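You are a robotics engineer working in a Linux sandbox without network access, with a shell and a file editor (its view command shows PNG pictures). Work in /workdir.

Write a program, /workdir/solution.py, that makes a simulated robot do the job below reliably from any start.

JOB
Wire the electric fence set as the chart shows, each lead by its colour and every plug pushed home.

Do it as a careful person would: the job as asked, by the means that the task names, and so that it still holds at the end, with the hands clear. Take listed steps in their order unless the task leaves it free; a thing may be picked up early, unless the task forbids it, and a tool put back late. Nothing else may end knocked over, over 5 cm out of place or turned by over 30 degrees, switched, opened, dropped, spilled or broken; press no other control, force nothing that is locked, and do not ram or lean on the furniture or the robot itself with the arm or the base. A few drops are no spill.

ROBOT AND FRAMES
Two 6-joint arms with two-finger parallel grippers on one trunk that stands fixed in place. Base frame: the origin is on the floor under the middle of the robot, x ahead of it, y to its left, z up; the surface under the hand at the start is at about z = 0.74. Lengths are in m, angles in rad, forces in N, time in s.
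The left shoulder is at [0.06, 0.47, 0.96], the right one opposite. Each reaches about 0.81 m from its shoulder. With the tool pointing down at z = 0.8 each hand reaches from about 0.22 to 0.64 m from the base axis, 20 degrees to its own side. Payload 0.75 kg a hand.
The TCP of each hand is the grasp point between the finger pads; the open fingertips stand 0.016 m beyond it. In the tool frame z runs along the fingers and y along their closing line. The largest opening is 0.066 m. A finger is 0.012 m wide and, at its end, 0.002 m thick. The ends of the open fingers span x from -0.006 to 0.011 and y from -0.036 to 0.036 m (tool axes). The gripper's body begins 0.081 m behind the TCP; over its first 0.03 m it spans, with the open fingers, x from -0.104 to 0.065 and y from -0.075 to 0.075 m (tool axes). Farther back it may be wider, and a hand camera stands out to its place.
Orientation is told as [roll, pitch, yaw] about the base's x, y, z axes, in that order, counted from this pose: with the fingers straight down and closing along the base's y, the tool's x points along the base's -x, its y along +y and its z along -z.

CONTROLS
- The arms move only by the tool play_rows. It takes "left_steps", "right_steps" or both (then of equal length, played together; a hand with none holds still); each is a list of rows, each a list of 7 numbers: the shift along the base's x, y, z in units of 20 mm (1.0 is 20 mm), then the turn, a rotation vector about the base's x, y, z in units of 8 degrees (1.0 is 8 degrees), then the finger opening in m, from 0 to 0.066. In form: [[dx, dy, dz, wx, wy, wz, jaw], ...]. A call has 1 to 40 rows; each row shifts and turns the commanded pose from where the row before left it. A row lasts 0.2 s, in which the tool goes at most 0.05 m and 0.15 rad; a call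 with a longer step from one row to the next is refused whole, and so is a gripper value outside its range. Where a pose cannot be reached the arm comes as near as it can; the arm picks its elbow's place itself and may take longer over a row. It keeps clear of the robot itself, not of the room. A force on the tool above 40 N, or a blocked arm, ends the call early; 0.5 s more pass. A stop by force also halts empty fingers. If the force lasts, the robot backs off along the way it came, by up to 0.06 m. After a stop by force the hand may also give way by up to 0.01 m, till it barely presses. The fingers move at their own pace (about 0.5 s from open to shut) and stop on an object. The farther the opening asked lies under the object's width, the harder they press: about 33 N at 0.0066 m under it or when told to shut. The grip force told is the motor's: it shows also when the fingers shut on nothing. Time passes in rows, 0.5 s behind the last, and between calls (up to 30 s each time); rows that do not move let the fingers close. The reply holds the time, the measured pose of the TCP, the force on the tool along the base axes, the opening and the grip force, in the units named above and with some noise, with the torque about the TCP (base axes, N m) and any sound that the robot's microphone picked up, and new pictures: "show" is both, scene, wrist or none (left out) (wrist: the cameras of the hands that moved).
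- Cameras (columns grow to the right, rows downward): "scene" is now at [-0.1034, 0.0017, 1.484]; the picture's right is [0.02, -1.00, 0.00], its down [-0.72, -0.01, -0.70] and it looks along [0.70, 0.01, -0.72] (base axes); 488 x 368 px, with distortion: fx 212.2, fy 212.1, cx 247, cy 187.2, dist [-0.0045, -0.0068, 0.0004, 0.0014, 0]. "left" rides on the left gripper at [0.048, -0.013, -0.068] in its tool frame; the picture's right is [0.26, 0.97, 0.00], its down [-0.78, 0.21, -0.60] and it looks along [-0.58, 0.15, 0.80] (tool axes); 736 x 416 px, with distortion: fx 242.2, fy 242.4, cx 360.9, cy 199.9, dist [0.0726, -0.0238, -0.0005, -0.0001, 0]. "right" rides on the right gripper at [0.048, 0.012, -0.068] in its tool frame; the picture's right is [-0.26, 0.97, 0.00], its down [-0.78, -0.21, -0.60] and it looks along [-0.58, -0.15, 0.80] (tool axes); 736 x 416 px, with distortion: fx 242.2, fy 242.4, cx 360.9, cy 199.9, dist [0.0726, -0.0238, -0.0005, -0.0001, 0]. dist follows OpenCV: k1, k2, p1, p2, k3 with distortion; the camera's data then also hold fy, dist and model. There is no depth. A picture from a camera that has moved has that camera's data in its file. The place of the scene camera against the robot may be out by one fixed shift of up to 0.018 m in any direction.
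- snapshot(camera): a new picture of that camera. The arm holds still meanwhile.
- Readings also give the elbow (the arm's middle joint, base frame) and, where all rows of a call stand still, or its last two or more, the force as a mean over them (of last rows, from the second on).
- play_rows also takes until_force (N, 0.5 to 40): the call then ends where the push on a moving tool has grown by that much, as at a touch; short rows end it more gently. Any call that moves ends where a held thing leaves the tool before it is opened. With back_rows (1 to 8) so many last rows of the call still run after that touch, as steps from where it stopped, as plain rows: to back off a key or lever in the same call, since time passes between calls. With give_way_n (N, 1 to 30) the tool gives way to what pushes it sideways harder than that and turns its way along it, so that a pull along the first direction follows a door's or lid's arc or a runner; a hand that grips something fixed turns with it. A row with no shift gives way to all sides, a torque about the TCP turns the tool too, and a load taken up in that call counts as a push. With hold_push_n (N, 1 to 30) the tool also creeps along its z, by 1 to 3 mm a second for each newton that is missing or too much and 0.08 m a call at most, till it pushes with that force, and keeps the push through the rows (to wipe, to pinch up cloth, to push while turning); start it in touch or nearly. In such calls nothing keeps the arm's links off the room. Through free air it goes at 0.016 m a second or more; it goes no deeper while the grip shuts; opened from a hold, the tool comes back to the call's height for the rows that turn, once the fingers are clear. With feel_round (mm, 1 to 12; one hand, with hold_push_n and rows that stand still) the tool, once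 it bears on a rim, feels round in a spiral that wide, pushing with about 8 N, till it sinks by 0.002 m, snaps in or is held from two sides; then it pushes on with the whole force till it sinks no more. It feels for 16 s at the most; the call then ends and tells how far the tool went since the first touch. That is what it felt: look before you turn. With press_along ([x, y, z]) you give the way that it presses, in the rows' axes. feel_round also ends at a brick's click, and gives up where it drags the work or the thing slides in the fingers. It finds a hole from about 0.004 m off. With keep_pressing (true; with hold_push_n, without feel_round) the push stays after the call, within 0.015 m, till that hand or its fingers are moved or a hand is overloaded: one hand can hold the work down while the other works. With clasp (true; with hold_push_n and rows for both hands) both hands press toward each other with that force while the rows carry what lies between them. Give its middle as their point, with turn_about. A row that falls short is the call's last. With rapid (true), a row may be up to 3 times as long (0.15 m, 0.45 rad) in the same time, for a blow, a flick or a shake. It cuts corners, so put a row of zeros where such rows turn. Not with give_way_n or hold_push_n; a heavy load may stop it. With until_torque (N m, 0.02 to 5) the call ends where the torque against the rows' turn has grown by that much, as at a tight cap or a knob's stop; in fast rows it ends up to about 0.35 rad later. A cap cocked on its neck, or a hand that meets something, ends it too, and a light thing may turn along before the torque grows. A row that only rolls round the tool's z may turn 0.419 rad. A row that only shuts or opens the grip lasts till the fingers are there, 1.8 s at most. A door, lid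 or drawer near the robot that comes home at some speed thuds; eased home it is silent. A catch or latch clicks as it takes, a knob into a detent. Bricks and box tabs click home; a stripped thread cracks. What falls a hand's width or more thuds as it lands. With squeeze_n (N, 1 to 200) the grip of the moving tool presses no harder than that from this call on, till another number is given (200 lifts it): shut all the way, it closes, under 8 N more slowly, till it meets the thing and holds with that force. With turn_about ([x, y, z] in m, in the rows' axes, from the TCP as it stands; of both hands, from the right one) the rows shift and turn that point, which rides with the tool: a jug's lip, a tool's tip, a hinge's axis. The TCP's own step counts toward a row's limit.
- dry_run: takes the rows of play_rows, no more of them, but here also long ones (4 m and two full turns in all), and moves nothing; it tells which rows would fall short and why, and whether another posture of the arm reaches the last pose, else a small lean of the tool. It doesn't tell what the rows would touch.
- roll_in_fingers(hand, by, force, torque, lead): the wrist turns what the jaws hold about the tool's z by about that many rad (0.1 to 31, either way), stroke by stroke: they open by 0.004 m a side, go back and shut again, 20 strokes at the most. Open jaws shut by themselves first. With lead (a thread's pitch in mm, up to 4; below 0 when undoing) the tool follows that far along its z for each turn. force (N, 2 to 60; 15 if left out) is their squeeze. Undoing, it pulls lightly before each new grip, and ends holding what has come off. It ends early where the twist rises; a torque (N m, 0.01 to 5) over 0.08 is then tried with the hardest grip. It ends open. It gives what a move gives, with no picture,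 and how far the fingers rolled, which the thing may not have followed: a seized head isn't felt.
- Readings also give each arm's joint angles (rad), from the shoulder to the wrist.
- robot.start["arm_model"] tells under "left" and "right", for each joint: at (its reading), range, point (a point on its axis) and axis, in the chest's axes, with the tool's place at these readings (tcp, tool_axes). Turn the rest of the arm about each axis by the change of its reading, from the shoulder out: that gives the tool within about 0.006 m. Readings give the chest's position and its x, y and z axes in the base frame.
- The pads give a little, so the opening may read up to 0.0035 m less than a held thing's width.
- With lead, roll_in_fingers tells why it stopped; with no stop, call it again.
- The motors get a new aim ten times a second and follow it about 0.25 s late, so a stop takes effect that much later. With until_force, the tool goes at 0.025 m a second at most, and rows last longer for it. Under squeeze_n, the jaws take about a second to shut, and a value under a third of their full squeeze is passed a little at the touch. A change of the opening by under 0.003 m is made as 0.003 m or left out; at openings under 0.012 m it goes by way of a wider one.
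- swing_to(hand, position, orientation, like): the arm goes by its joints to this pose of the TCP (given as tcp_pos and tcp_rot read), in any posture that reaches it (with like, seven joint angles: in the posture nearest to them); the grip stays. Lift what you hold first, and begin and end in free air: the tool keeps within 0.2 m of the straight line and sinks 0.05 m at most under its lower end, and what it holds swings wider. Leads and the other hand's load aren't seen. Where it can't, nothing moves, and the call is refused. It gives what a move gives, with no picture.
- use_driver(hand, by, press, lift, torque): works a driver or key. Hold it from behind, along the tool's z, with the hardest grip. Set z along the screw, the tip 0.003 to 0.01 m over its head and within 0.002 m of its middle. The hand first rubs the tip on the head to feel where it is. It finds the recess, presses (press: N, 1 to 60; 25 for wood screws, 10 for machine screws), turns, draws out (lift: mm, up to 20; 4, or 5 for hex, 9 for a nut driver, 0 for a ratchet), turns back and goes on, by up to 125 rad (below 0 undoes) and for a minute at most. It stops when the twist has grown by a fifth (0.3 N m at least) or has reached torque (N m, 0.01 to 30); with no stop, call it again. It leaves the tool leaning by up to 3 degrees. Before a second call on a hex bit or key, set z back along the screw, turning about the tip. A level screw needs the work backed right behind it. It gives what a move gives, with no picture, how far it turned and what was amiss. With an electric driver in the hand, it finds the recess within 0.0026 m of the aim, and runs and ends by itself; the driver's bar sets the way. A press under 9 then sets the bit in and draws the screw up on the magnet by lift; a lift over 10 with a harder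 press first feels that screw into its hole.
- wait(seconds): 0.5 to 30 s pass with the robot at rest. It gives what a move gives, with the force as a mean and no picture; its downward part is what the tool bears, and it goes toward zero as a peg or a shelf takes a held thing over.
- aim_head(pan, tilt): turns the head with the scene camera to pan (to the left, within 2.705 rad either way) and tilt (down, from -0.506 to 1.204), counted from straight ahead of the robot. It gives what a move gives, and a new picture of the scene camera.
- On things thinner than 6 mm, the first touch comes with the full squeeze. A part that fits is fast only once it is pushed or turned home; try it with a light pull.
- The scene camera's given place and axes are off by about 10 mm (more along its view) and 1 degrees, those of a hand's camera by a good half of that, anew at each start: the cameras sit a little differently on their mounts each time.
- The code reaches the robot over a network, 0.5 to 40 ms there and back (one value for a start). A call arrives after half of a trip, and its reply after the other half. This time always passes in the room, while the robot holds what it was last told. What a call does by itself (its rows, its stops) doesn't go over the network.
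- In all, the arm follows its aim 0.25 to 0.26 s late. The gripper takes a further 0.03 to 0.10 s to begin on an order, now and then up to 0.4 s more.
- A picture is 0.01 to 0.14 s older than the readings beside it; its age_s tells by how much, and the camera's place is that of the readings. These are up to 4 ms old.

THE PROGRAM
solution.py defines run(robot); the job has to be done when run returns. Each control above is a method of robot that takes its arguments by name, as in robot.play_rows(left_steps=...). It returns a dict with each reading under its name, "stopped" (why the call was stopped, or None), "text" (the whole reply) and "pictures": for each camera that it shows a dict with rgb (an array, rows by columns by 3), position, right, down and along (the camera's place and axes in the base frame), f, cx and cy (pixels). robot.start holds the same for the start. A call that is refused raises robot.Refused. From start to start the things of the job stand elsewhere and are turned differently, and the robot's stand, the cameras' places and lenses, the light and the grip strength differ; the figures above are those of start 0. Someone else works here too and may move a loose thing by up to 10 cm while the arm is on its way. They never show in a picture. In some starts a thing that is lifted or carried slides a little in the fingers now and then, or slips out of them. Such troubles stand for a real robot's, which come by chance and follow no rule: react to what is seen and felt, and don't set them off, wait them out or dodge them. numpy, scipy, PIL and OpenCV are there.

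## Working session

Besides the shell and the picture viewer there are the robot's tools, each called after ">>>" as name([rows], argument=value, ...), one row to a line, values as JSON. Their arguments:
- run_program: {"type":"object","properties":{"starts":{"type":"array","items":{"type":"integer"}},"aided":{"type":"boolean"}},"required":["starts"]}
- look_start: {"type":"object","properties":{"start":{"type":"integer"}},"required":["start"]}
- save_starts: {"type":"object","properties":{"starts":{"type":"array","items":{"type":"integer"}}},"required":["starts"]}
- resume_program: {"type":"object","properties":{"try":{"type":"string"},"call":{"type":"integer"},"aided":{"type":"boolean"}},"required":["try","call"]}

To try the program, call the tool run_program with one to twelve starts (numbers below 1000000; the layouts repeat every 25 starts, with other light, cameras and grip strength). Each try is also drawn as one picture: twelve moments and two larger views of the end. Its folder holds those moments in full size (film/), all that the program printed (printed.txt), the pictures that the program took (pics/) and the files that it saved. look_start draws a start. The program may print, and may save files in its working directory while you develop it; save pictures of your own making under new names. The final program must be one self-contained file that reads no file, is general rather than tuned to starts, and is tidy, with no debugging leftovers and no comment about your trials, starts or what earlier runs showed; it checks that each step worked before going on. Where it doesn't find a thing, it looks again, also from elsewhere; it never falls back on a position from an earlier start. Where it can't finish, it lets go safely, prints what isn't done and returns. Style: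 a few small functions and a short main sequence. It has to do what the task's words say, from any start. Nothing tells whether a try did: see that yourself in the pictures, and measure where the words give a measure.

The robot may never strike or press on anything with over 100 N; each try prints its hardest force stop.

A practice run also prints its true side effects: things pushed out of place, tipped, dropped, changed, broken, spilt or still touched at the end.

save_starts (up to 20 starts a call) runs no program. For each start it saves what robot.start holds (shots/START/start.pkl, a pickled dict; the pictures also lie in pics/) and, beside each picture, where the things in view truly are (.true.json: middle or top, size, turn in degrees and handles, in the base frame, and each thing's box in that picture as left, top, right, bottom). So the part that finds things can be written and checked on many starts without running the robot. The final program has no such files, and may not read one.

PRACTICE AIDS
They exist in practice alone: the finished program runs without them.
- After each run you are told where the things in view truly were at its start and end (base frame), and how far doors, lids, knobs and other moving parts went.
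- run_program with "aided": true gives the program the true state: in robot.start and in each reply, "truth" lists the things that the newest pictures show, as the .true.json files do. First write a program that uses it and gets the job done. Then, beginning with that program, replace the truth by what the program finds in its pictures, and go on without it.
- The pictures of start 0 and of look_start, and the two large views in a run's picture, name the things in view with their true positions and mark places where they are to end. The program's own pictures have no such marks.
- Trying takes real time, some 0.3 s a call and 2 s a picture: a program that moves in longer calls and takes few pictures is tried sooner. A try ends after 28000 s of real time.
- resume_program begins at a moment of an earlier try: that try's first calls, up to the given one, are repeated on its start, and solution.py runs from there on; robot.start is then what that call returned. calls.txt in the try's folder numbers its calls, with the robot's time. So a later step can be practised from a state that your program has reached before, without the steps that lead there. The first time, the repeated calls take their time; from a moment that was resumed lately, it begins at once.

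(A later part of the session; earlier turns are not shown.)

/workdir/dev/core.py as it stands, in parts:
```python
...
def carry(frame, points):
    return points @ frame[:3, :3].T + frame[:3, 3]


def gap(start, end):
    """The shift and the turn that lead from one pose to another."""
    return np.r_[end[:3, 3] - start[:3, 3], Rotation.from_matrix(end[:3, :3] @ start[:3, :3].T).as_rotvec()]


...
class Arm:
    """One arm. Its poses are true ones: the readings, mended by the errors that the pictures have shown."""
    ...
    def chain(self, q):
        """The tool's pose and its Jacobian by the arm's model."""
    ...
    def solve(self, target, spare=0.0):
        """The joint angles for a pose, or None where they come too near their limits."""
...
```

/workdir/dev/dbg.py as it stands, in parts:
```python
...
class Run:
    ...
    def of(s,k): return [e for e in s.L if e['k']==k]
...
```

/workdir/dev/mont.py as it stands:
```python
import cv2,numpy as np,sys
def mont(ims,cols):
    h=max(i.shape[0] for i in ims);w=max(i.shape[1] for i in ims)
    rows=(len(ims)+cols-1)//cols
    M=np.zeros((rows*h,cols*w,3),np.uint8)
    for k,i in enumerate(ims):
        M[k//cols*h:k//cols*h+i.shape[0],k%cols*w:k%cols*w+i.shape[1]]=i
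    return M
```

```bash
cd /workdir; for s in 13 20; do echo == $s; cat runs/020_start$s/log.txt | cut -c1-260; done
```

```text
== 13
21|44 survey right [555.1 11.4 0.7] mount [-3.8 -1.9 -0.0]
41|92 survey left [550.1 14.8 8.7] mount [2.8 0.8 0.1]
43|105 yellow (-135 99 -16) (-166 11 -19)
51|118   grasp l (-136 100 -18) t30 w12.0 dz1.5
85|162    battery CHARGE [-4.6 -0.2 14.4] 30 touch 4:1.0 4:1.3 [-2.7 -1.0]
97|185    OK bore [-0.3 1.0] 4:2.4 6:3.1 7:4.6 | 8:5.3 11:7.9 14:8.8 1:9.0 [0.5 0.1] F25
102|194 yellow (-170 42 -92)
yellow lead: the fingers did not close on the plug alone
116|224 yellow (-167 40 -95)
124|240   grasp l (-168 40 -97) t30 w12.0 dz0.6
160|288    panel OUT [-10.4 -0.7 11.9] 30 touch 4:2.1 4:1.9 [0.0 0.3]
177|323    *  assed its limit at 40 N 
181|329   grasp AGAIN w12.0 dz-0.9
193|355   grasp AGAIN w12.0 dz-0.8
196|362    OK bore [-0.1 2.0] 4:1.4 6:2.0 7:3.0 8:4.6 | 8:5.2 11:6.5 14:7.8 15:8.5 15:10.6 16:11.3 16:13.8 20:nan 1:13.3 10:6.0 13:5.9 16:6.2 17:7.0 17:9.0 18:9.4 18:11.6 22:13.9 1:14.2 12:5.3 15:6.2 1:5.5 [0.4 -0.7] F34
201|370 black (-55 238 3) (-61 331 5)
210|384   grasp l (-56 238 4) t30 w12.0 dz1.3
241|424    battery LOAD [-6.0 -0.4 13.7] 30 touch 4:2.6 4:2.9 [-1.3 -1.6]
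254|449    OK bore [-0.0 1.2] 4:1.8 6:2.4 7:4.7 | 8:5.3 11:6.3 14:9.0 1:8.9 [0.3 0.4] F20
259|457 black (-61 343 29)
268|471    *  held thing left the tool
black lead: stopped in row 3 (left hand): the held thing left the tool; the commanded pose is now the measured one
273|480 black (-54 341 39)
282|494   grasp l (-54 342 40) t30 w12.0 dz-0.1
315|540    energizer POWER [-9.3 -0.1 12.9] 30 touch 4:2.5 4:2.1 [-1.3 -1.5]
327|561    OK bore [0.8 0.5] 4:3.3 6:5.2 | 8:6.9 11:9.0 1:9.1 [-0.8 1.8] F20
334|577 red (-100 -175 4) (-107 -82 4)
342|590   grasp r (-100 -175 4) t30 w12.0 dz1.4
372|628    arrester IN [-5.0 0.2 14.8] 30 touch 4:0.0 [-2.8 -1.9]
386|660    OK bore [0.8 1.3] 4:0.0 6:2.2 7:5.2 | 8:6.1 11:6.5 14:6.7 15:7.4 15:13.6 16:15.0 16:17.0 1:17.2 [-0.7 -0.7] F35
391|667 red (-101 -71 27)
399|678   grasp r (-101 -70 28) t30 w12.0 dz-0.5
430|718    energizer FENCE [-5.2 0.3 13.8] 30 touch 4:0.3 [-1.1 -2.2]
444|742    *  assed its limit at 40 N 
446|747    OK bore [0.6 0.6] 4:0.9 6:3.3 7:6.1 | 8:7.3 11:8.8 14:10.6 15:nan 15:15.1 1:14.7 [-0.6 -2.2] F34
451|755 blue (-74 -25 -5) (-82 -118 -6)
459|768   grasp r (-82 -119 -5) t30 w12.0 dz0.7
493|813    arrester OUT [-6.3 0.4 14.7] 31 touch 4:3.5 4:4.2 4:1.1 [-3.6 -1.1]
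510|849    OK bore [-0.0 0.2] 4:0.0 6:1.1 7:3.2 8:6.0 | 8:6.7 11:8.0 14:7.8 15:8.2 15:12.6 16:14.0 16:15.4 1:15.7 [0.2 -0.8] F28
515|859 blue (-77 -81 42)
523|873   grasp r (-76 -78 42) t30 w12.0 dz2.3
539|893    UNSOUND tester FENCE [-7.8 0.2 16.7] 45
556|917   grasp AGAIN w12.0 dz0.6
572|938    UNSOUND tester FENCE [-10.7 1.2 10.1] 58
blue lead: the plug would not go in
593|968 blue (-86 -88 -5)
602|981   grasp r (-85 -89 -4) t30 w12.0 dz0.6
642|1036    tester FENCE [-9.9 0.8 15.9] 43 touch 4:3.5 4:3.6 [-3.1 -1.0]
648|1046    MISS [0 0] 4:-0.0 6:-0.1 [-2.6 -0.9]
653|1054    MISS [0 3] 4:0.3 6:-0.3 [-4.1 -1.8]
658|1063    MISS [0 -3] 4:-0.4 6:0.1 [-3.9 -0.9]
663|1072    MISS [3 0] 4:0.1 6:-0.4 [-2.0 -1.5]
669|1082    MISS [-3 0] 4:-0.3 6:0.3 [-5.1 -2.0]
690|1114   grasp AGAIN w12.0 dz0.6
706|1134    UNSOUND tester FENCE [1.5 0.7 18.0] 22
723|1159   grasp AGAIN w12.0 dz-1.8
763|1215    tester FENCE [-1.4 0.5 15.7] 30 touch 4:3.2 4:4.6 4:5.1 4:2.5 4:2.5 [-3.7 -2.2]
770|1226    MISS [0 0] 4:-0.1 6:-0.1 [-1.7 -1.3]
776|1236    MISS [0 3] 4:0.3 6:0.2 [-1.7 -2.2]
788|1262    OK bore [0.2 -3.7] 4:1.4 6:2.5 7:4.3 | 8:6.4 11:9.3 14:11.1 15:12.5 15:15.7 1:15.1 [-0.4 0.7] F29
801|1287 green (-53 -346 -2) (-83 40 22)
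812|1309   grasp l (-84 38 18) t30 w12.0 dz1.5
844|1351    energizer GROUND [-7.2 -0.2 13.9] 30 touch 4:1.0 [-1.4 -2.5]
854|1366    *  assed its limit at 40 N 
855|1367    *  assed its limit at 40 N 
856|1368    *  assed its limit at 40 N 
858|1373    OK bore [1.2 0.9] 4:4.8 | 8:8.1 11:nan 14:nan 15:nan 15:14.8 1:14.7 [-0.6 0.1] F26
865|1387 green (-53 -347 -3)
874|1401   grasp r (-51 -347 -2) t30 w12.0 dz8.0
889|1421    UNSOUND tester GROUND [-0.4 -0.2 19.3] 31
904|1443   grasp AGAIN w12.0 dz-0.6
918|1463    UNSOUND tester GROUND [-0.9 0.6 15.9] 30
933|1485   grasp AGAIN w12.0 dz-0.1
977|1546    tester GROUND [-3.1 0.7 14.5] 30 touch 4:2.6 4:4.2 4:4.7 4:3.5 4:3.1 [-4.3 -1.9]
982|1555    MISS [0 0] 4:-0.1 6:0.2 [-3.1 -0.7]
991|1568    MISS [0 3] 4:-0.1 6:0.1 [-1.1 -2.3]
1004|1595    OK bore [0.0 -3.0] 4:0.8 6:0.8 7:2.1 8:4.5 | 8:6.7 11:9.4 14:11.4 15:13.8 1:14.2 [-1.0 0.2] F29
1021|1631 real 2930 s
== 20
21|42 survey right [542.2 -98.3 -5.0] mount [-0.6 1.6 0.2]
43|92 survey left [542.6 -96.2 -6.4] mount [3.9 2.5 6.0]
45|104 yellow (-100 178 -25) (-143 94 -26)
53|118   grasp l (-100 177 -27) t30 w11.7 dz0.5
80|153    battery CHARGE [-4.3 -1.0 13.0] 30 touch 4:1.8 [-0.4 -3.7]
93|179    *  assed its limit at 40 N 
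94|180    *  assed its limit at 40 N 
98|186   grasp AGAIN w12.0 dz-0.5
100|191    OK bore [-0.9 2.3] 4:1.4 6:4.7 | 8:5.9 11:6.2 14:8.4 15:9.0 15:11.7 16:11.9 16:nan 20:nan 1:18.6 10:8.9 1:9.2 [-0.5 0.9] F38
105|199 yellow (-150 113 -65)
113|216   grasp l (-151 112 -67) t30 w12.0 dz-0.9
147|261    panel OUT [-4.5 -1.2 12.4] 30 touch 4:2.0 4:2.3 [-0.5 -1.6]
158|284    OK bore [1.2 1.3] 4:1.7 6:3.8 | 8:5.4 11:6.8 14:7.3 15:9.2 1:9.4 [0.2 0.4] F28
163|291 black (-136 283 16) (-164 373 18)
171|303   grasp l (-136 282 17) t30 w11.7 dz-0.5
205|348    battery LOAD [-7.5 -0.9 11.7] 30 touch 4:2.0 [0.7 -0.6]
215|369    OK bore [0.6 -0.5] 4:1.9 6:4.1 | 8:5.0 11:6.5 14:10.1 1:10.2 [0.0 2.7] F20
220|378 black (-167 316 77)
228|393   grasp l (-167 312 80) t30 w11.7 dz-0.5
275|466    energizer POWER [-9.2 -0.6 11.6] 30 touch 4:0.6 4:1.8 4:4.8 4:4.9 4:3.9 4:5.0 4:5.7 [-0.6 4.3]
283|479    MISS [-0 0] 4:-2.0 6:0.5 [3.9 -4.3]
294|497    *  assed its limit at 40 N 
295|499    *  assed its limit at 40 N 
296|500    *  assed its limit at 40 N 
298|504    *  assed its limit at 40 N 
299|506    *  assed its limit at 40 N 
300|507    *  assed its limit at 40 N 
black lead: the fingers did not close on the plug alone
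310|524 black (-79 103 -60)
black lead: the fingers did not close on the plug alone
324|553 black (-87 116 -54)
332|570   grasp l (-87 115 -56) t30 w12.0 dz-1.7
351|597    UNSOUND energizer POWER [2.4 -1.0 10.6] 28
black lead: the fingers did not close on the plug alone
375|635 black (-97 129 -57)
375|635   DETOUR l grip [-6 0 13] [  0. -15.   0.] to (-100 87 -0)
black lead: the fingers did not close on the plug alone
390|658 black (-98 130 -57)
black lead: the fingers did not close on the plug alone
404|686 black (-99 130 -60)
412|701   grasp l (-99 129 -60) t30 w12.0 dz2.2
450|758    *  assed its limit at 40 N 
black lead: stopped in row 9 (left hand): the force on the tool passed its limit at 40 N (the readings are from after the stop); the commanded pose is now the measured one
451|759    *  assed its limit at 40 N 
470|791 black (-20 60 -121)
black lead: the plug lies out of reach
black lead: no loose plug was found
black lead: no loose plug was found
black lead: no loose plug was found
black lead: no loose plug was found
608|1144 red (-152 -257 -16) (-126 -167 -16)
617|1159   grasp r (-126 -167 -16) t30 w11.7 dz-0.3
649|1203    arrester IN [-5.9 0.4 13.8] 31 touch 4:1.4 [-7.4 -2.3]
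661|1228    OK bore [0.4 -0.3] 4:-0.1 6:1.3 7:4.0 | 8:7.4 11:9.3 14:11.4 15:15.7 1:15.0 [0.2 -1.6] F26
666|1236 red (-135 -279 -55)
674|1251   grasp r (-135 -278 -56) t30 w11.7 dz0.1
706|1295    energizer FENCE [-5.3 0.3 13.9] 30 touch 4:1.7 4:1.5 [-2.6 -2.5]
719|1322    OK bore [0.4 0.1] 4:1.9 6:4.9 | 8:5.3 11:8.0 14:7.6 15:10.8 15:17.2 1:16.9 [0.3 -0.1] F29
726|1331 blue (-56 -93 18) (-85 -4 18)
736|1346   grasp r (-55 -93 18) t30 w11.7 dz0.4
777|1408    arrester OUT [-7.0 0.3 13.6] 31 touch 4:2.0 4:5.0 4:6.0 4:8.7 4:10.1 4:2.0 4:2.1 [-6.1 -2.5]
792|1437    OK bore [0.7 0.6] 4:4.0 | 8:6.3 11:8.6 14:11.2 15:11.2 15:16.1 16:17.6 1:17.5 [0.1 1.6] F30
797|1446 blue (-132 -84 59)
805|1465   grasp r (-133 -85 59) t30 w11.7 dz-0.7
845|1522    tester FENCE [-7.0 0.4 13.9] 31 touch 4:2.1 4:1.4 [-4.1 -0.3]
860|1556    OK bore [-0.4 0.7] 4:0.9 6:1.3 7:1.3 8:4.2 | 8:6.3 11:7.8 14:9.5 15:10.9 15:12.7 16:14.1 16:17.2 1:16.8 [0.5 -0.4] F21
867|1574 green (-121 -331 -4) (-95 38 -4)
875|1586   grasp r (-95 38 -4) t30 w11.7 dz-0.4
903|1624    energizer GROUND [-6.9 0.1 13.7] 31 touch 4:0.7 4:0.3 [-4.5 -5.2]
921|1661    OK bore [0.8 4.4] 4:0.1 6:0.9 7:1.6 8:7.0 | 8:6.8 11:7.0 14:8.5 15:8.6 15:14.5 16:19.7 1:18.7 [0.4 -3.2] F32
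926|1672 green (-121 -331 -4)
935|1693   grasp r (-121 -330 -4) t35 w11.7 dz-0.7
987|1770    tester GROUND [-6.6 0.4 13.8] 36 touch 4:1.7 4:1.3 [-5.5 -1.3]
996|1785    MISS [0 0] 4:0.6 6:0.9 7:0.8 [-4.0 1.1]
1004|1800    MISS [0 3] 4:0.7 6:1.0 7:1.2 8:0.7 [-3.0 1.0]
1018|1832    OK bore [0.1 -0.7] 4:2.9 6:2.3 7:5.9 | 8:8.6 11:9.3 14:9.6 15:11.6 15:13.0 16:13.6 16:17.2 1:17.6 [-0.8 0.1] F22
Not done: the black lead is not in energizer POWER.
1035|1872 real 2665 s
```

```bash
cd /workdir/dev; cat > tp2.py <<'E'
from dbg import *
import core
class Rb: pass
def go(name,lo,hi):
    R=Run(name);C={e['n']:e for e in R.of('call')};M={e['n']:e for e in R.of('move')};rb=Rb();rb.start=R.start
    A={s:Arm(rb,s) for s in ('left','right')}
    for e in R.of('press'):
        n=e['n']
        if lo<=n<=hi:
            m=M[n];r=C[n]['r'];h=e['side'];a=A[h];g=gap(m['target'],m['tool'])
            a.error=[u for u in R.of('update') if u['n']<=n][-1]['state'][3+15*(h=='right'):18+15*(h=='right')]
            q=a.solve(m['target'])
            print(n,h[0],'%2d'%e['force'],'tip',e['tip']*1e3,'rot',np.degrees(g[3:]),'dq',((m['q']-q)*1e3).round(),'F',np.array(r[h+'_wrist_force']).round(),'T',np.array(r[h+'_wrist_torque'])*10,'w',r[h+'_width'],r.get('heard') or '')
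    print('sag',m['sag']*1e3,'fr',m['fr']*1e3,'q',m['q'])
for k in range(1,len(sys.argv),3): go(sys.argv[k],int(sys.argv[k+1]),int(sys.argv[k+2]))
E
python3 tp2.py 20_start13 370 386 17_start13 1155 1165 20_start13 158 183 20_start20 760 792 | cut -c1-190
```

```text
372 r  4 tip [ 0.  -2.8 -1.9] rot [-0.1  0.3 -0.7] dq [-3.  3. -1.  4.  6.  5.] F [-10.  -4.  -6.] T [ 0.4 -0.1  1.1] w 0.012 
376 r  4 tip [ 0.   0.  -0.9] rot [-0.1  0.3  0.1] dq [ -1.   3.  -4.   8.   3. -10.] F [ -8.  -3. -10.] T [0.8 1.4 2.3] w 0.012 
377 r  6 tip [ 2.2  0.3 -0.9] rot [ 0.4 -0.2  0.4] dq [ -5.   3.   0.   2. -14.  -7.] F [ -5.   2. -10.] T [0.8 1.2 2.2] w 0.012 
378 r  7 tip [5.2 0.6 1.9] rot [ 0.6 -0.4  0.2] dq [ -5.  -1.  -1.   2. -13.  -6.] F [-9. -0. -7.] T [ 0.5 -0.1  2.1] w 0.012 
379 r  8 tip [ 6.1 -0.3 -0.4] rot [0.4 0.  0.1] dq [-4. -0.  2.  7. -9. -6.] F [-14.  -4. -11.] T [0.9 1.9 3.2] w 0.012 
380 r 11 tip [6.5 0.1 0.1] rot [ 0.8  0.  -0.4] dq [ -3.  -2.   4.   7. -10.   4.] F [-17.   1.  -5.] T [-1.8  4.1 -1.7] w 0.012 
381 r 14 tip [6.7 0.7 0.3] rot [ 0.9 -0.  -0.3] dq [ -3.  -3.   5.   6. -14.   5.] F [-21.   2.  -3.] T [-3.1  4.1  0.1] w 0.012 
382 r 15 tip [ 7.4 -0.1 -0.2] rot [ 1.  -0.1 -0.3] dq [ -5.  -3.   8.   7. -18.   4.] F [-33.  -9.  -9.] T [-0.4 -0.6  3.3] w 0.012 
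383 r 15 tip [13.6 -0.1 -0.6] rot [ 1.2 -0.5 -0.1] dq [-12.   6.  -5.   0. -26.   3.] F [-15.   5. -10.] T [0.  2.  1.9] w 0.012 
384 r 16 tip [15.   0.2 -1.1] rot [ 1.5 -0.2 -0.7] dq [ -6.  -1.   8.   6. -25.  16.] F [-26.  -2.  -8.] T [-1.2  1.9  0.7] w 0.012 
385 r 16 tip [17.  -0.3 -2. ] rot [ 1.1 -0.  -0. ] dq [ -9.   1.   7.  11. -25.  -3.] F [-28.  -5.  -6.] T [1.9 2.7 1.2] w 0.012 snap
386 r  1 tip [17.2 -0.7 -0.7] rot [ 0.   0.1 -0.2] dq [-1.  2. -1. -0.  1.  3.] F [ -2.  -2. -10.] T [ 1.  -1.8  1.3] w 0.012 
sag [ -1.3 -21.2  -5.7   1.8  -4.7  -4.1] fr [ 2.6 14.4  6.6  1.8  2.3  2.1] q [ 0.7  0.7  1.4 -0.6  0.7  1. ]
1155 r  2 tip [ 0.   2.5 -4.5] rot [ 0.1  0.3 -0.1] dq [5. 2. 2. 3. 1. 6.] F [-13.  -7.   5.] T [-1.4  2.2 -1.3] w 0.012 
1156 r  4 tip [ 0.6  3.3 -4.8] rot [ 0.3  0.2 -0.1] dq [ 1. -2.  2.  6. -1.  1.] F [-19.  -9.   7.] T [-0.5  0.1 -0.1] w 0.012 
1161 r  2 tip [ 4.6  0.1 -1.5] rot [ 0.2  0.2 -0.2] dq [-3. -1.  1.  9. -1. -5.] F [-14.  -8.   5.] T [ 0.5 -1.1  0.4] w 0.012 
1162 r  4 tip [ 7.7  0.3 -1.5] rot [ 0.3 -0.2  0. ] dq [-2.  1.  0. -1. -7.  1.] F [-16.  -6.   4.] T [2.4 0.2 0.4] w 0.012 
1163 r  6 tip [ 9.   1.2 -1.4] rot [ 0.6  0.2 -0.4] dq [-0. -2.  1. 11. -2.  3.] F [-20.  -9.   5.] T [ 0.9 -1.5  1.4] w 0.012 
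1164 r  8 tip [13.   0.5 -1.2] rot [ 0.3 -0.3 -0. ] dq [-4.  0.  1. -4. -9.  3.] F [-19.  -6.   4.] T [-1.4  2.7 -1.9] w 0.012 snap
1165 r  0 tip [12.9  0.8 -0.8] rot [ 0.2 -0.  -0.1] dq [-0. -2.  2.  1. -3.  3.] F [-9. -9.  5.] T [ 1.5 -1.5  1. ] w 0.012 
sag [ -0.  -19.8  -7.3  -4.3  -1.8   5.4] fr [ 2.8 14.   6.3  5.2  1.5  4.2] q [ 0.7  0.7  1.4 -0.6  0.7  1. ]
159 l  4 tip [ 2.1 -0.8  0.5] rot [-0.4 -0.3 -0.1] dq [-2. -0.  1.  7. -9. -7.] F [-6.  0. -6.] T [-2.1  1.2 -0.7] w 0.012 
160 l  4 tip [1.9 0.  0.3] rot [-0.3 -0.3  0. ] dq [ -1.  -2.   6. -20. -10.  22.] F [-6. -2. -3.] T [2.5 3.1 0.8] w 0.012 
166 l  4 tip [ 1.4 -0.1  0.1] rot [-0.5 -0.5  0.1] dq [ -3.   1.   3. -14. -14.  17.] F [-2. -1. -6.] T [-1.   2.5  0.5] w 0.012 
167 l  6 tip [2.  0.6 0. ] rot [-0.6 -0.5  0.4] dq [ -4.  -0.   6. -15. -16.  22.] F [-10.   1.  -5.] T [-2.7  1.8 -0.1] w 0.012 
168 l  7 tip [3.  0.  0.7] rot [-0.6 -0.5 -0.1] dq [ -6.  -1.   5.   7. -19.  -7.] F [-12.   2.  -6.] T [-1.2  0.4 -1.4] w 0.012 
169 l  8 tip [ 4.6 -0.4  1.6] rot [-0.7 -0.7 -0.1] dq [ -5.  -2.   5.  -2. -21.   3.] F [-13.   2.  -6.] T [-1.5  0.3 -1.5] w 0.012 
170 l  8 tip [5.2 0.1 0.6] rot [-0.8 -0.6  0.2] dq [ -5.  -2.   7.  -0. -21.   7.] F [-15.   2.  -4.] T [-2.   1.2  0.3] w 0.012 
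171 l 11 tip [6.5 0.7 0.6] rot [-0.8 -0.6 -0.1] dq [ -9.  -1.   7.  10. -24. -11.] F [-21.   2.   1.] T [2.7 2.9 1.4] w 0.012 
172 l 14 tip [7.8 0.6 1.6] rot [-1.  -1.2  0.5] dq [ -6.  -4.  13. -38. -32.  50.] F [-23.   0.  -1.] T [-1.8  4.1  0.6] w 0.012 
173 l 15 tip [8.5 0.5 1.5] rot [-1.  -1.3  0.1] dq [ -8.  -6.  17.  -6. -40.   9.] F [-26.   3.  -2.] T [-2.   3.   0.5] w 0.012 
174 l 15 tip [10.6  1.2  1.5] rot [-1.1 -0.9  0.2] dq [-11.  -2.   8. -24. -29.  27.] F [-21.   2.  -3.] T [-2.   3.3 -0.4] w 0.012 
175 l 16 tip [11.3  0.7  1.4] rot [-1.1 -1.  -0.5] dq [-12.  -6.  15.   8. -38. -14.] F [-31.   2.   0.] T [-1.5  3.2 -1. ] w 0.012 
176 l 16 tip [13.8  0.5  2.2] rot [-1.4 -1.2  0.5] dq [ -9.  -3.   9.   6. -35.   6.] F [-30.   3.  -2.] T [-1.7  0.6  0.8] w 0.012 
178 l  1 tip [13.3  0.6  2.1] rot [-0.  -0.3 -0.3] dq [ -3.  -6.   5.   7.  -5. -14.] F [-7.  1. -4.] T [-2.5 -1.6 -1. ] w 0.012 
182 l 10 tip [ 6.   0.6 -0.9] rot [-0.8 -0.4 -0.1] dq [ -9.   2.   5.  24. -22. -25.] F [-15.   0.  -2.] T [2.3 2.9 0.7] w 0.012 
183 l 13 tip [ 5.9 -0.3 -0.8] rot [-0.9 -0.5 -0.1] dq [ -6.   0.  10.   5. -27.  -3.] F [-20.   1.  -3.] T [0.4 4.4 1.8] w 0.012 
sag [ -2.  -19.6  -5.6  14.5  -1.1 -19.6] fr [ 3.  12.6  6.9  2.4  3.4  2.4] q [ 0.2  0.4  2.  -0.5  0.2  0.8]
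766 r  4 tip [ 2.  -8.8 -0.7] rot [-0.   0.1 -0.5] dq [-20.  -1.   5.   1.  -7. -11.] F [-5. -2. -4.] T [-1.6  1.3 -0.6] w 0.0117 
767 r  4 tip [5.  0.6 3.4] rot [ 0.4 -0.9  0.5] dq [ -4.  -4.   2. -24. -15.  15.] F [-1.  0. -4.] T [-1.6  1.2 -0.4] w 0.0117 
768 r  4 tip [ 6.  -0.2  2.5] rot [ 0.2 -0.4  0.7] dq [ -5.  -6.   4.   2. -11. -15.] F [-7. -1. -3.] T [ 0.7 -0.2  1.3] w 0.0117 
769 r  4 tip [ 8.7 -0.4  4. ] rot [ 0.1 -0.5 -0.1] dq [-2. -5. -4. -3.  1.  2.] F [-8. -2. -3.] T [ 0.7  3.1 -1.1] w 0.0117 
770 r  4 tip [10.1  0.3  3.5] rot [ 0.3 -0.5  0. ] dq [-1. -7.  2. -8. -6.  7.] F [-3.  1. -3.] T [-0.7  3.3 -2.3] w 0.0117 
776 r  4 tip [ 2.  -7.7 -0. ] rot [ 0.2 -0.  -1.1] dq [-15.  -1.   2.  -2.  -1.   7.] F [-4.  0. -4.] T [-2.1  3.2 -2.9] w 0.0117 
777 r  4 tip [ 2.1 -6.1 -2.5] rot [ 0.2  0.4 -1.6] dq [-8.  4.  0. -1.  7. 21.] F [-11.  -2.  -0.] T [-1.   4.5 -3.6] w 0.0117 
785 r  4 tip [4.  0.7 0.6] rot [ 0.2 -0.4  0.2] dq [ -2.   3.  -3. -11.  -8.   8.] F [-5. -2. -7.] T [-0.3  2.7  0.1] w 0.0117 
786 r  8 tip [ 6.3 -0.1  1.2] rot [ 0.5 -0.3 -0.4] dq [-3.  1. -4. -0. -6.  7.] F [-12.  -2.  -5.] T [-0.8  3.1 -0.7] w 0.0117 
787 r 11 tip [ 8.6 -0.3 -0. ] rot [ 0.7  0.1 -0.1] dq [ -8.   3.  -7.  35.  -8. -33.] F [-20.  -4.  -8.] T [ 1.6 -1.8  1.3] w 0.0117 
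788 r 14 tip [11.2 -0.6 -0.3] rot [ 0.9 -0.5 -0.3] dq [ -8.   3.   1.  -7. -19.  13.] F [-17.  -0.  -6.] T [ 1.1  5.  -1.2] w 0.0117 
789 r 15 tip [11.2 -0.4 -0.2] rot [ 1.  -0.5 -0.1] dq [ -7.  -4.  14.  -3. -28.   9.] F [-25.  -3.  -8.] T [-1.3  2.4 -0.2] w 0.0117 
790 r 15 tip [16.1 -1.1  1.8] rot [ 0.9 -0.4 -0.3] dq [-11.   2.  -9.  20. -13. -19.] F [-17.  -2.  -8.] T [ 2.9  1.4 -0.6] w 0.0117 
791 r 16 tip [17.6 -0.7  1.6] rot [ 1.4 -0.6 -0.8] dq [ -8.  -4.   6.   2. -23.  16.] F [-29.  -6.  -5.] T [2.1 2.2 0.3] w 0.0117 snap
792 r  1 tip [17.5  0.1  1.6] rot [-0.  -0.1  0. ] dq [ 0. -4.  1.  1.  1. -2.] F [ -1.  -0. -10.] T [ 1.7  1.  -0.1] w 0.0117 
sag [ -1.9 -15.7  -8.1 -14.8  -3.   10.5] fr [ 2.  13.4  7.   2.2  2.5  1.4] q [ 0.4  0.5  1.9 -0.6  0.3  1. ]
```

```bash
cd /workdir/dev; cat > tp3.py <<'E'
from dbg import *
import core
class Rb: pass
np.set_printoptions(precision=2,suppress=True,linewidth=200)
def go(name,lo,hi):
    R=Run(name);C={e['n']:e for e in R.of('call')};M={e['n']:e for e in R.of('move')};P={e['n']:e for e in R.of('press')};rb=Rb();rb.start=R.start
    A={s:Arm(rb,s) for s in ('left','right')}
    for n in range(lo,hi+1):
        if n not in M: continue
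        m=M[n];r=C[n]['r'];h=m['side'];a=A[h];J=a.chain(m['q'])[1];w=-np.r_[r[h+'_wrist_force'],r[h+'_wrist_torque']]
        e=P.get(n);nom=J.T@np.r_[1,0,0,0,0,0]
        print(n,'  ' if e is None else '%2d'%e['force'],'' if e is None else (e['tip']*1e3).round(1),'tau',J.T@w,'per N',nom if n==hi else '')
for k in range(1,len(sys.argv),3): go(sys.argv[k],int(sys.argv[k+1]),int(sys.argv[k+2]))
E
python3 tp3.py 20_start13 373 386 17_start13 1157 1165 20_start13 161 178 17_start13 70 81 20_start13 86 97| cut -c1-190
```

```text
373     tau [-0.1  -0.55  0.17 -0.09  0.39 -0.04] per N 
374     tau [ 0.18 -0.46 -1.62 -0.12 -0.69  0.07] per N 
375     tau [ 0.71 -0.24 -2.71 -0.18 -1.53  0.07] per N 
376  4 [ 0.   0.  -0.9] tau [-1.29 -6.65 -5.94 -1.17 -1.4   0.17] per N 
377  6 [ 2.2  0.3 -0.9] tau [-2.64 -6.18 -4.14 -1.13 -0.25  0.15] per N 
378  7 [5.2 0.6 1.9] tau [-3.1  -4.93 -4.65 -1.19 -0.83  0.16] per N 
379  8 [ 6.1 -0.3 -0.4] tau [-2.68 -8.04 -8.02 -1.69 -2.09  0.24] per N 
380 11 [6.5 0.1 0.1] tau [-5.47 -5.04 -6.25 -2.16 -1.76 -0.05] per N 
381 14 [6.7 0.7 0.3] tau [-7.58 -4.42 -6.44 -2.33 -1.74  0.17] per N 
382 15 [ 7.4 -0.1 -0.2] tau [ -6.56  -9.5  -13.26  -2.9   -4.68   0.31] per N 
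383 15 [13.6 -0.1 -0.6] tau [-7.33 -7.15 -6.11 -2.18 -0.29  0.16] per N 
384 16 [15.   0.2 -1.1] tau [ -7.21  -8.32 -10.45  -2.73  -3.1    0.12] per N 
385 16 [17.  -0.3 -2. ] tau [ -6.5   -6.93 -10.07  -2.95  -3.25   0.02] per N 
386  1 [17.2 -0.7 -0.7] tau [ 0.45 -5.72 -3.81 -0.48 -0.68  0.06] per N [-0.31 -0.12 -0.26 -0.1  -0.08 -0.  ]
1157     tau [-0.21 -0.37  1.5   0.22  0.85  0.02] per N 
1158     tau [ 0.29 -0.33 -1.25 -0.13 -0.69 -0.  ] per N 
1159     tau [-0.34 -1.23 -2.03 -0.33 -0.65  0.04] per N 
1160     tau [ 0.51  0.33 -2.59 -0.35 -1.6  -0.06] per N 
1161  2 [ 4.6  0.1 -1.5] tau [-0.65  0.26 -3.85 -0.61 -2.25  0.01] per N 
1162  4 [ 7.7  0.3 -1.5] tau [-1.83 -0.35 -4.23 -1.09 -2.04 -0.08] per N 
1163  6 [ 9.   1.2 -1.4] tau [-2.2  -0.16 -5.49 -1.07 -2.88  0.07] per N 
1164  8 [13.   0.5 -1.2] tau [-2.88 -0.72 -5.31 -1.44 -2.81 -0.09] per N 
1165  0 [12.9  0.8 -0.8] tau [ 1.32  0.87 -2.73 -0.08 -1.99  0.01] per N [-0.31 -0.12 -0.26 -0.1  -0.08 -0.  ]
161     tau [ 0.3  -0.64  0.19 -0.07  0.12 -0.09] per N 
162     tau [ 0.05 -0.6  -1.02 -0.05 -0.36  0.  ] per N 
163     tau [ 0.36 -0.18 -0.04 -0.09 -0.05 -0.1 ] per N 
164     tau [ 0.53 -0.1  -0.18 -0.01 -0.27 -0.04] per N 
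165     tau [ 0.19  0.34 -2.25 -0.06 -0.78  0.03] per N 
166  4 [ 1.4 -0.1  0.1] tau [-0.44 -3.32 -2.82 -0.3  -0.75 -0.1 ] per N 
167  6 [2.  0.6 0. ] tau [-0.39 -4.2  -5.83 -0.48 -1.75 -0.13] per N 
168  7 [3.  0.  0.7] tau [-0.37 -4.8  -6.63 -0.28 -2.07  0.06] per N 
169  8 [ 4.6 -0.4  1.6] tau [-0.63 -4.7  -7.06 -0.33 -2.17  0.05] per N 
170  8 [5.2 0.1 0.6] tau [-0.42 -4.2  -7.31 -0.52 -2.44 -0.13] per N 
171 11 [6.5 0.7 0.6] tau [-0.95 -3.15 -8.47 -0.41 -3.24  0.01] per N 
172 14 [7.8 0.6 1.6] tau [-1.86 -4.4  -9.9  -0.78 -3.19 -0.15] per N 
173 15 [8.5 0.5 1.5] tau [ -0.97  -5.07 -11.31  -0.74  -4.4   -0.15] per N 
174 15 [10.6  1.2  1.5] tau [-1.11 -4.73 -9.54 -0.6  -2.59 -0.08] per N 
175 16 [11.3  0.7  1.4] tau [ -1.8   -4.77 -12.37  -0.77  -4.18   0.01] per N 
176 16 [13.8  0.5  2.2] tau [ -1.04  -5.38 -12.63  -0.66  -4.67  -0.16] per N 
178  1 [13.3  0.6  2.1] tau [-0.11 -2.69 -3.73 -0.25 -1.09 -0.04] per N [-0.09 -0.15 -0.39 -0.03 -0.13 -0.  ]
70     tau [-0.03 -0.94 -0.01  0.04  0.34  0.06] per N 
71     tau [-0.06 -0.26 -0.24 -0.08  0.07 -0.03] per N 
72     tau [ 0.09 -0.7  -1.04 -0.17 -0.31 -0.05] per N 
73     tau [-0.12 -1.   -1.03 -0.07 -0.17  0.06] per N 
74     tau [ 0.37 -0.13  0.55  0.02  0.21 -0.06] per N 
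75     tau [ 0.26 -0.65 -0.8   0.03 -0.13  0.08] per N 
76     tau [-0.44  0.61 -3.57 -0.4  -1.48  0.04] per N 
77  2 [ 1.2 -0.4 -0.7] tau [ 0.06  0.96 -4.04 -0.57 -1.88 -0.12] per N 
78  4 [ 1.4 -1.1 -0.4] tau [-1.35  1.43 -5.21 -0.82 -2.55 -0.09] per N 
79  6 [5.1 0.3 0.3] tau [-1.48  0.27 -4.62 -0.81 -2.06 -0.1 ] per N 
80  8 [ 9.5  0.6 -0.2] tau [-2.3  -0.99 -6.56 -0.97 -2.27  0.06] per N 
81  0 [9.  0.2 0. ] tau [ 0.69 -1.2  -2.98 -0.28 -1.12 -0.02] per N [-0.22 -0.13 -0.33 -0.06 -0.08 -0.  ]
86     tau [-0.49 -0.48  1.65  0.06  0.8  -0.06] per N 
87     tau [-0.36 -1.06 -1.45 -0.15 -0.32  0.06] per N 
88     tau [ 0.5  -0.16  0.24 -0.01  0.06 -0.08] per N 
89     tau [ 0.1  -0.37 -0.15 -0.08  0.09 -0.05] per N 
90     tau [ 0.72  0.14 -2.53 -0.09 -1.17  0.08] per N 
91  4 [2.4 0.1 0.7] tau [-1.35 -4.58 -2.16 -0.62  0.26 -0.07] per N 
92  6 [ 3.1 -0.1 -0.5] tau [-1.15 -5.05 -5.21 -0.96 -1.1  -0.1 ] per N 
93  7 [ 4.6 -0.3  0.9] tau [-1.67 -5.56 -5.46 -1.04 -1.09 -0.08] per N 
94  8 [ 5.3  0.3 -0.2] tau [-2.39 -5.77 -6.77 -1.31 -1.51 -0.11] per N 
95 11 [ 7.9 -0.2  0.9] tau [-3.72 -6.32 -8.31 -1.31 -2.05  0.1 ] per N 
96 14 [ 8.8  0.4 -0.7] tau [ -4.49  -6.73 -10.39  -1.91  -2.58  -0.08] per N 
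97  1 [9.  0.5 0.1] tau [-0.72 -4.02 -2.01 -0.28 -0.15  0.04] per N [-0.22 -0.13 -0.32 -0.06 -0.08 -0.  ]
```

```bash
cd /workdir/dev; cat > tk2.py <<'E'
from dbg import *
import core
from scipy.optimize import least_squares
class Rb: pass
np.set_printoptions(precision=2,suppress=True,linewidth=200)
D=[]
for name in sys.argv[1:]:
    R=Run(name);C={e['n']:e for e in R.of('call')};M={e['n']:e for e in R.of('move')};rb=Rb();rb.start=R.start
    A={s:Arm(rb,s) for s in ('left','right')}
    for e in R.of('press'):
        n=e['n'];m=M[n];r=C[n]['r'];h=e['side'];a=A[h]
        a.error=[u for u in R.of('update') if u['n']<=n][-1]['state'][3+15*(h=='right'):18+15*(h=='right')]
        g=a.solve(m['target']);J=a.chain(g)[1];pt=carry(e['socket'],np.array([.003,0,0]))
        L=J[:3].T+np.cross(J[3:].T,pt-m['target'][:3,3]);push=m['push'].copy()
        push[1]+=(np.clip(L[0]@push,-4.7,4.7)-L[0]@push)/L[0,1]
        hd=np.sign(L@np.array([0,.45,2]))
        d=g-m['q']+L@push/np.array([43,265,227,78,37,10.4])
        D.append(dict(d=d,L=L,Jw=J[3:].T,hd=hd,fr=m['fr'],F=-np.array(r[h+'_wrist_force']),nom=e['force'],push=push,n=n,side=h,name=name))
pickle.dump(D,open('/tmp/k.pkl','wb'))
sd=np.array([2,5,4,3,2.5,2.5])*1e-3
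def solveF(s,K):
    A=np.c_[s['L'],s['Jw']]/K[:,None]/sd[:,None];A=np.r_[A,np.c_[np.zeros((3,3)),np.eye(3)/.1]];b=np.r_[s['d']/sd,0,0,0]
    x=np.linalg.lstsq(A,b,rcond=None)[0];return x,A@x-b
for sel,lab in ((lambda s:s['nom']>=6,'all'),(lambda s:s['nom']>=6 and s['side']=='left','left'),(lambda s:s['nom']>=6 and s['side']=='right','right')):
    S=[s for s in D if sel(s)]
    f=lambda z:np.concatenate([solveF(s,np.r_[54,np.exp(z)])[1] for s in S])
    o=least_squares(f,np.log([330,280,97,46,13]),loss='soft_l1');K=np.r_[54,np.exp(o.x)];print(lab,len(S),'K',K,'rms',np.sqrt(np.mean(o.fun**2)*9/3),'old',np.sqrt(np.mean(f(np.log([330,280,97,46,13]))**2)*3))
    if lab=='all':K0=K
for s in D[::9]: x=solveF(s,K0)[0];print(s['n'],s['side'][0],s['nom'],'push',s['push'].round(0),'real',x[:3].round(0),x[3:],'read',s['F'].round(0),'d',(s['d']*1e3).round())
E
python3 tk2.py 20_start13 20_start20 | cut -c1-190; cat tk.py | head -40
```

```text
all 155 K [  54.   1085.65   92.99   47.49    8.34    0.  ] rms 2.2043827898983848 old 3.194168105009135
left 56 K [  54.   1756.75  139.84   45.49   26.82    0.  ] rms 2.2119917522452135 old 3.640730399947413
right 99 K [ 54.   726.19 209.67  67.99  64.     0.  ] rms 2.1043809146091195 old 2.911392864176603
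84 l 4 push [4. 0. 0.] real [ 3.  1. -1.] [ 0.    0.01 -0.02] read [6. 0. 5.] d [-21.  -5.  -5.  -2.   5.  -7.]
159 l 4 push [4. 0. 0.] real [-3.  1.  8.] [ 0.02 -0.02 -0.03] read [ 6. -0.  6.] d [-7. -2. -8. -8. -4.  6.]
173 l 15 push [15.  0. -1.] real [-13.   5.  29.] [ 0.03  0.05 -0.09] read [26. -3.  2.] d [-25.  -2. -43.   0. -22. -10.]
186 l 17 push [17.  0.  1.] real [-9.  5. 23.] [ 0.03 -0.03 -0.07] read [21. -2.  6.] d [-26. -15. -34. -14. -17.   8.]
241 l 4 push [4. 0. 0.] real [ 3.  1. -0.] [ 0.01 -0.03 -0.01] read [10. -1.  7.] d [-26.  -6.  -3. -11.  -0.   4.]
315 l 4 push [4. 0. 0.] real [4. 1. 0.] [ 0.01  0.   -0.02] read [11. -4.  6.] d [-37.  -3.  -5. -11.   0.   0.]
378 r 7 push [7. 0. 0.] real [ 5. -2. -1.] [-0.02  0.    0.03] read [9. 0. 7.] d [-45.  -2.  -7. -12.  -3.   6.]
430 r 4 push [4. 0. 0.] real [ 4. -1. -1.] [-0.03 -0.07  0.01] read [12.  6.  6.] d [-35.  -7.   3. -16. -12.  -1.]
487 r 4 push [4. 0. 0.] real [ 3. -1. -2.] [-0.    0.01  0.01] read [ 2. -2.  7.] d [-17.  -3.  -1.  -2.   0.  -1.]
505 r 14 push [14.  0.  0.] real [10. -4.  0.] [-0.02  0.03  0.06] read [25.  4.  8.] d [-78.  -6. -27. -19. -13.  -3.]
648 r 6 push [6. 0. 0.] real [ 8.  0. -6.] [-0.    0.02 -0.01] read [ 9. -1.  6.] d [-19.  -6. -12.   4.   6. -13.]
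754 r 4 push [4. 0. 0.] real [ 3. -0. -3.] [0.02 0.03 0.02] read [4. 1. 6.] d [-9. -7. -1.  7. -5. -1.]
780 r 4 push [4. 0. 0.] real [ 1. -1.  2.] [-0.    0.01  0.02] read [ 2. -0.  8.] d [-11.  -4.  -8.  -0.  -3.  -5.]
844 l 4 push [4. 0. 0.] real [ 4.  1. -1.] [ 0.    0.03 -0.03] read [-5. 15.  8.] d [-43.  -7.  -2.  -9.   2.  -4.]
977 r 4 push [4. 0. 0.] real [-3. -1.  6.] [0.03 0.04 0.03] read [6. 1. 5.] d [ -0.  -4. -12.   9. -11. -14.]
1000 r 8 push [8. 0. 0.] real [-2. -2.  8.] [0.06 0.08 0.06] read [11.  2.  8.] d [-11.  -7. -20.  19. -10. -18.]
88 l 11 push [11. -0.  0.] real [11.  2. -3.] [ 0.05 -0.17  0.01] read [23. -4.  6.] d [-80.  -8.  -1. -38. -32.  11.]
147 l 4 push [ 4. -0.  0.] real [ 2.  1. -0.] [-0.01  0.07 -0.02] read [ 5. -0.  7.] d [-15.  -5. -11.  10.   8. -14.]
210 l 4 push [ 4. -0.  0.] real [3. 1. 1.] [ 0.02 -0.03 -0.02] read [4. 1. 8.] d [-30.  -4.  -4. -14.   2.   8.]
266 l 4 push [ 4. -0.  0.] real [2. 3. 4.] [ 0.01  0.08 -0.05] read [11. -8.  7.] d [-44.  17. -24.  -9.   1.  -3.]
297 l 15 push [15. -6.  1.] real [10.  3. -1.] [-0.01  0.02 -0.02] read [17.  1.  7.] d [-116.  -10.   -8.  -26.  -11.   -8.]
658 r 11 push [11. -0.  0.] real [ 7. -2. -1.] [-0.01  0.03  0.04] read [19.  2.  5.] d [-49.  -4. -20.  -5.  -6. -15.]
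715 r 11 push [11. -0.  0.] real [ 8. -3.  1.] [-0.04 -0.06  0.03] read [14. -2.  8.] d [-73.  -2. -15. -28.  -5.  13.]
770 r 4 push [ 4. -0.  0.] real [ 3. -0. -2.] [-0.    0.03  0.01] read [ 3. -1.  3.] d [-13.   4.  -8.   6.  -4.  -8.]
791 r 16 push [16.  0.  0.] real [ 2. -4.  9.] [-0.02 -0.    0.04] read [29.  6.  5.] d [-44.  -6. -33. -10. -27. -17.]
854 r 11 push [11. -0.  0.] real [-8. -3. 17.] [ 0.02 -0.02 -0.03] read [11. -1.  3.] d [-18.  -8. -18.  12.  -7.  -5.]
911 r 4 push [ 4. -0.  0.] real [ 2. -1.  3.] [0.01 0.1  0.04] read [6. 0. 6.] d [-26.  -8. -18.  -2.  -1. -13.]
920 r 16 push [16.  3.  0.] real [10. -3.  1.] [-0.02 -0.03  0.04] read [14. -5.  9.] d [-98. -16. -15. -32. -24. -12.]
1003 r 7 push [ 7. -0.  0.] real [ 4.  0. -0.] [-0.01 -0.02 -0.01] read [15.  0.  2.] d [  3.  -3. -12.  10.   8.  -1.]
1015 r 15 push [15. -0.  1.] real [10.  1. -6.] [-0.02  0.01 -0.01] read [18.  0.  5.] d [ 11. -14. -24.   4.   4.  15.]
from dbg import *
def series(R):
    class Rb: start=R.start
    arms={s:Arm(Rb,s) for s in ('left','right')};cmd={s:arms[s].rest for s in arms};out=[];dirty={s:0 for s in arms}
    for e in R.of('call'):
        r=e['r'];kw=e['kw']
        if e['name']=='swing_to': cmd[kw['hand']]=pose(kw['position'])@DOWN;dirty[kw['hand']]=0
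        if e['name']!='play_rows':continue
        s='left' if 'left_steps' in kw else 'right';a=arms[s];a.read(r);C=cmd[s].copy()
        for row in kw[s+'_steps']:
            d=np.array(row[:6])*ROW;C[:3,3]+=d[:3];C[:3,:3]=pose(turn=d[3:])[:3,:3]@C[:3,:3]
        stop=bool(r['stopped'] or 'out of reach' in r['text'])
        if stop: C=a.chain(a.q)[0];dirty[s]+=1
        cmd[s]=C;aim=a.q.copy()
        for _ in range(15):
            f,J=a.chain(aim);aim+=np.linalg.solve(J.T@J+1e-6*np.eye(6),J.T@gap(f,C))
        J=a.chain(a.q)[1];W=np.r_[r[s+'_wrist_force'],r[s+'_wrist_torque']]
        out.append(dict(n=e['n'],s=s,lag=aim-a.q,tau=-J.T@W,dirty=dirty[s],stop=stop,J=J,q=a.q.copy(),W=W,C=C,text=r['text']))
    return out
if __name__=='__main__':
  for s in (0,3,7,13,18,20):
    R=Run('17_start%d'%s);S=series(R)
    for side in ('left','right'):
        D=[d for d in S if not d['dirty'] and d['s']==side and abs(d['q'][4])>.25];L=np.array([d['lag'] for d in D]);T=np.array([d['tau'] for d in D])
        K=[];G=[];E=[]
        for j in range(6):
            k,c=np.polyfit(L[:,j],T[:,j],1);K.append(k);G.append(-c/k*1e3);E.append(np.std(T[:,j]-k*L[:,j]-c))
        print(s,side[0],len(D),'K',np.round(K).astype(int),'sag',np.round(G).astype(int),'res',['%.2f'%x for x in E])
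```

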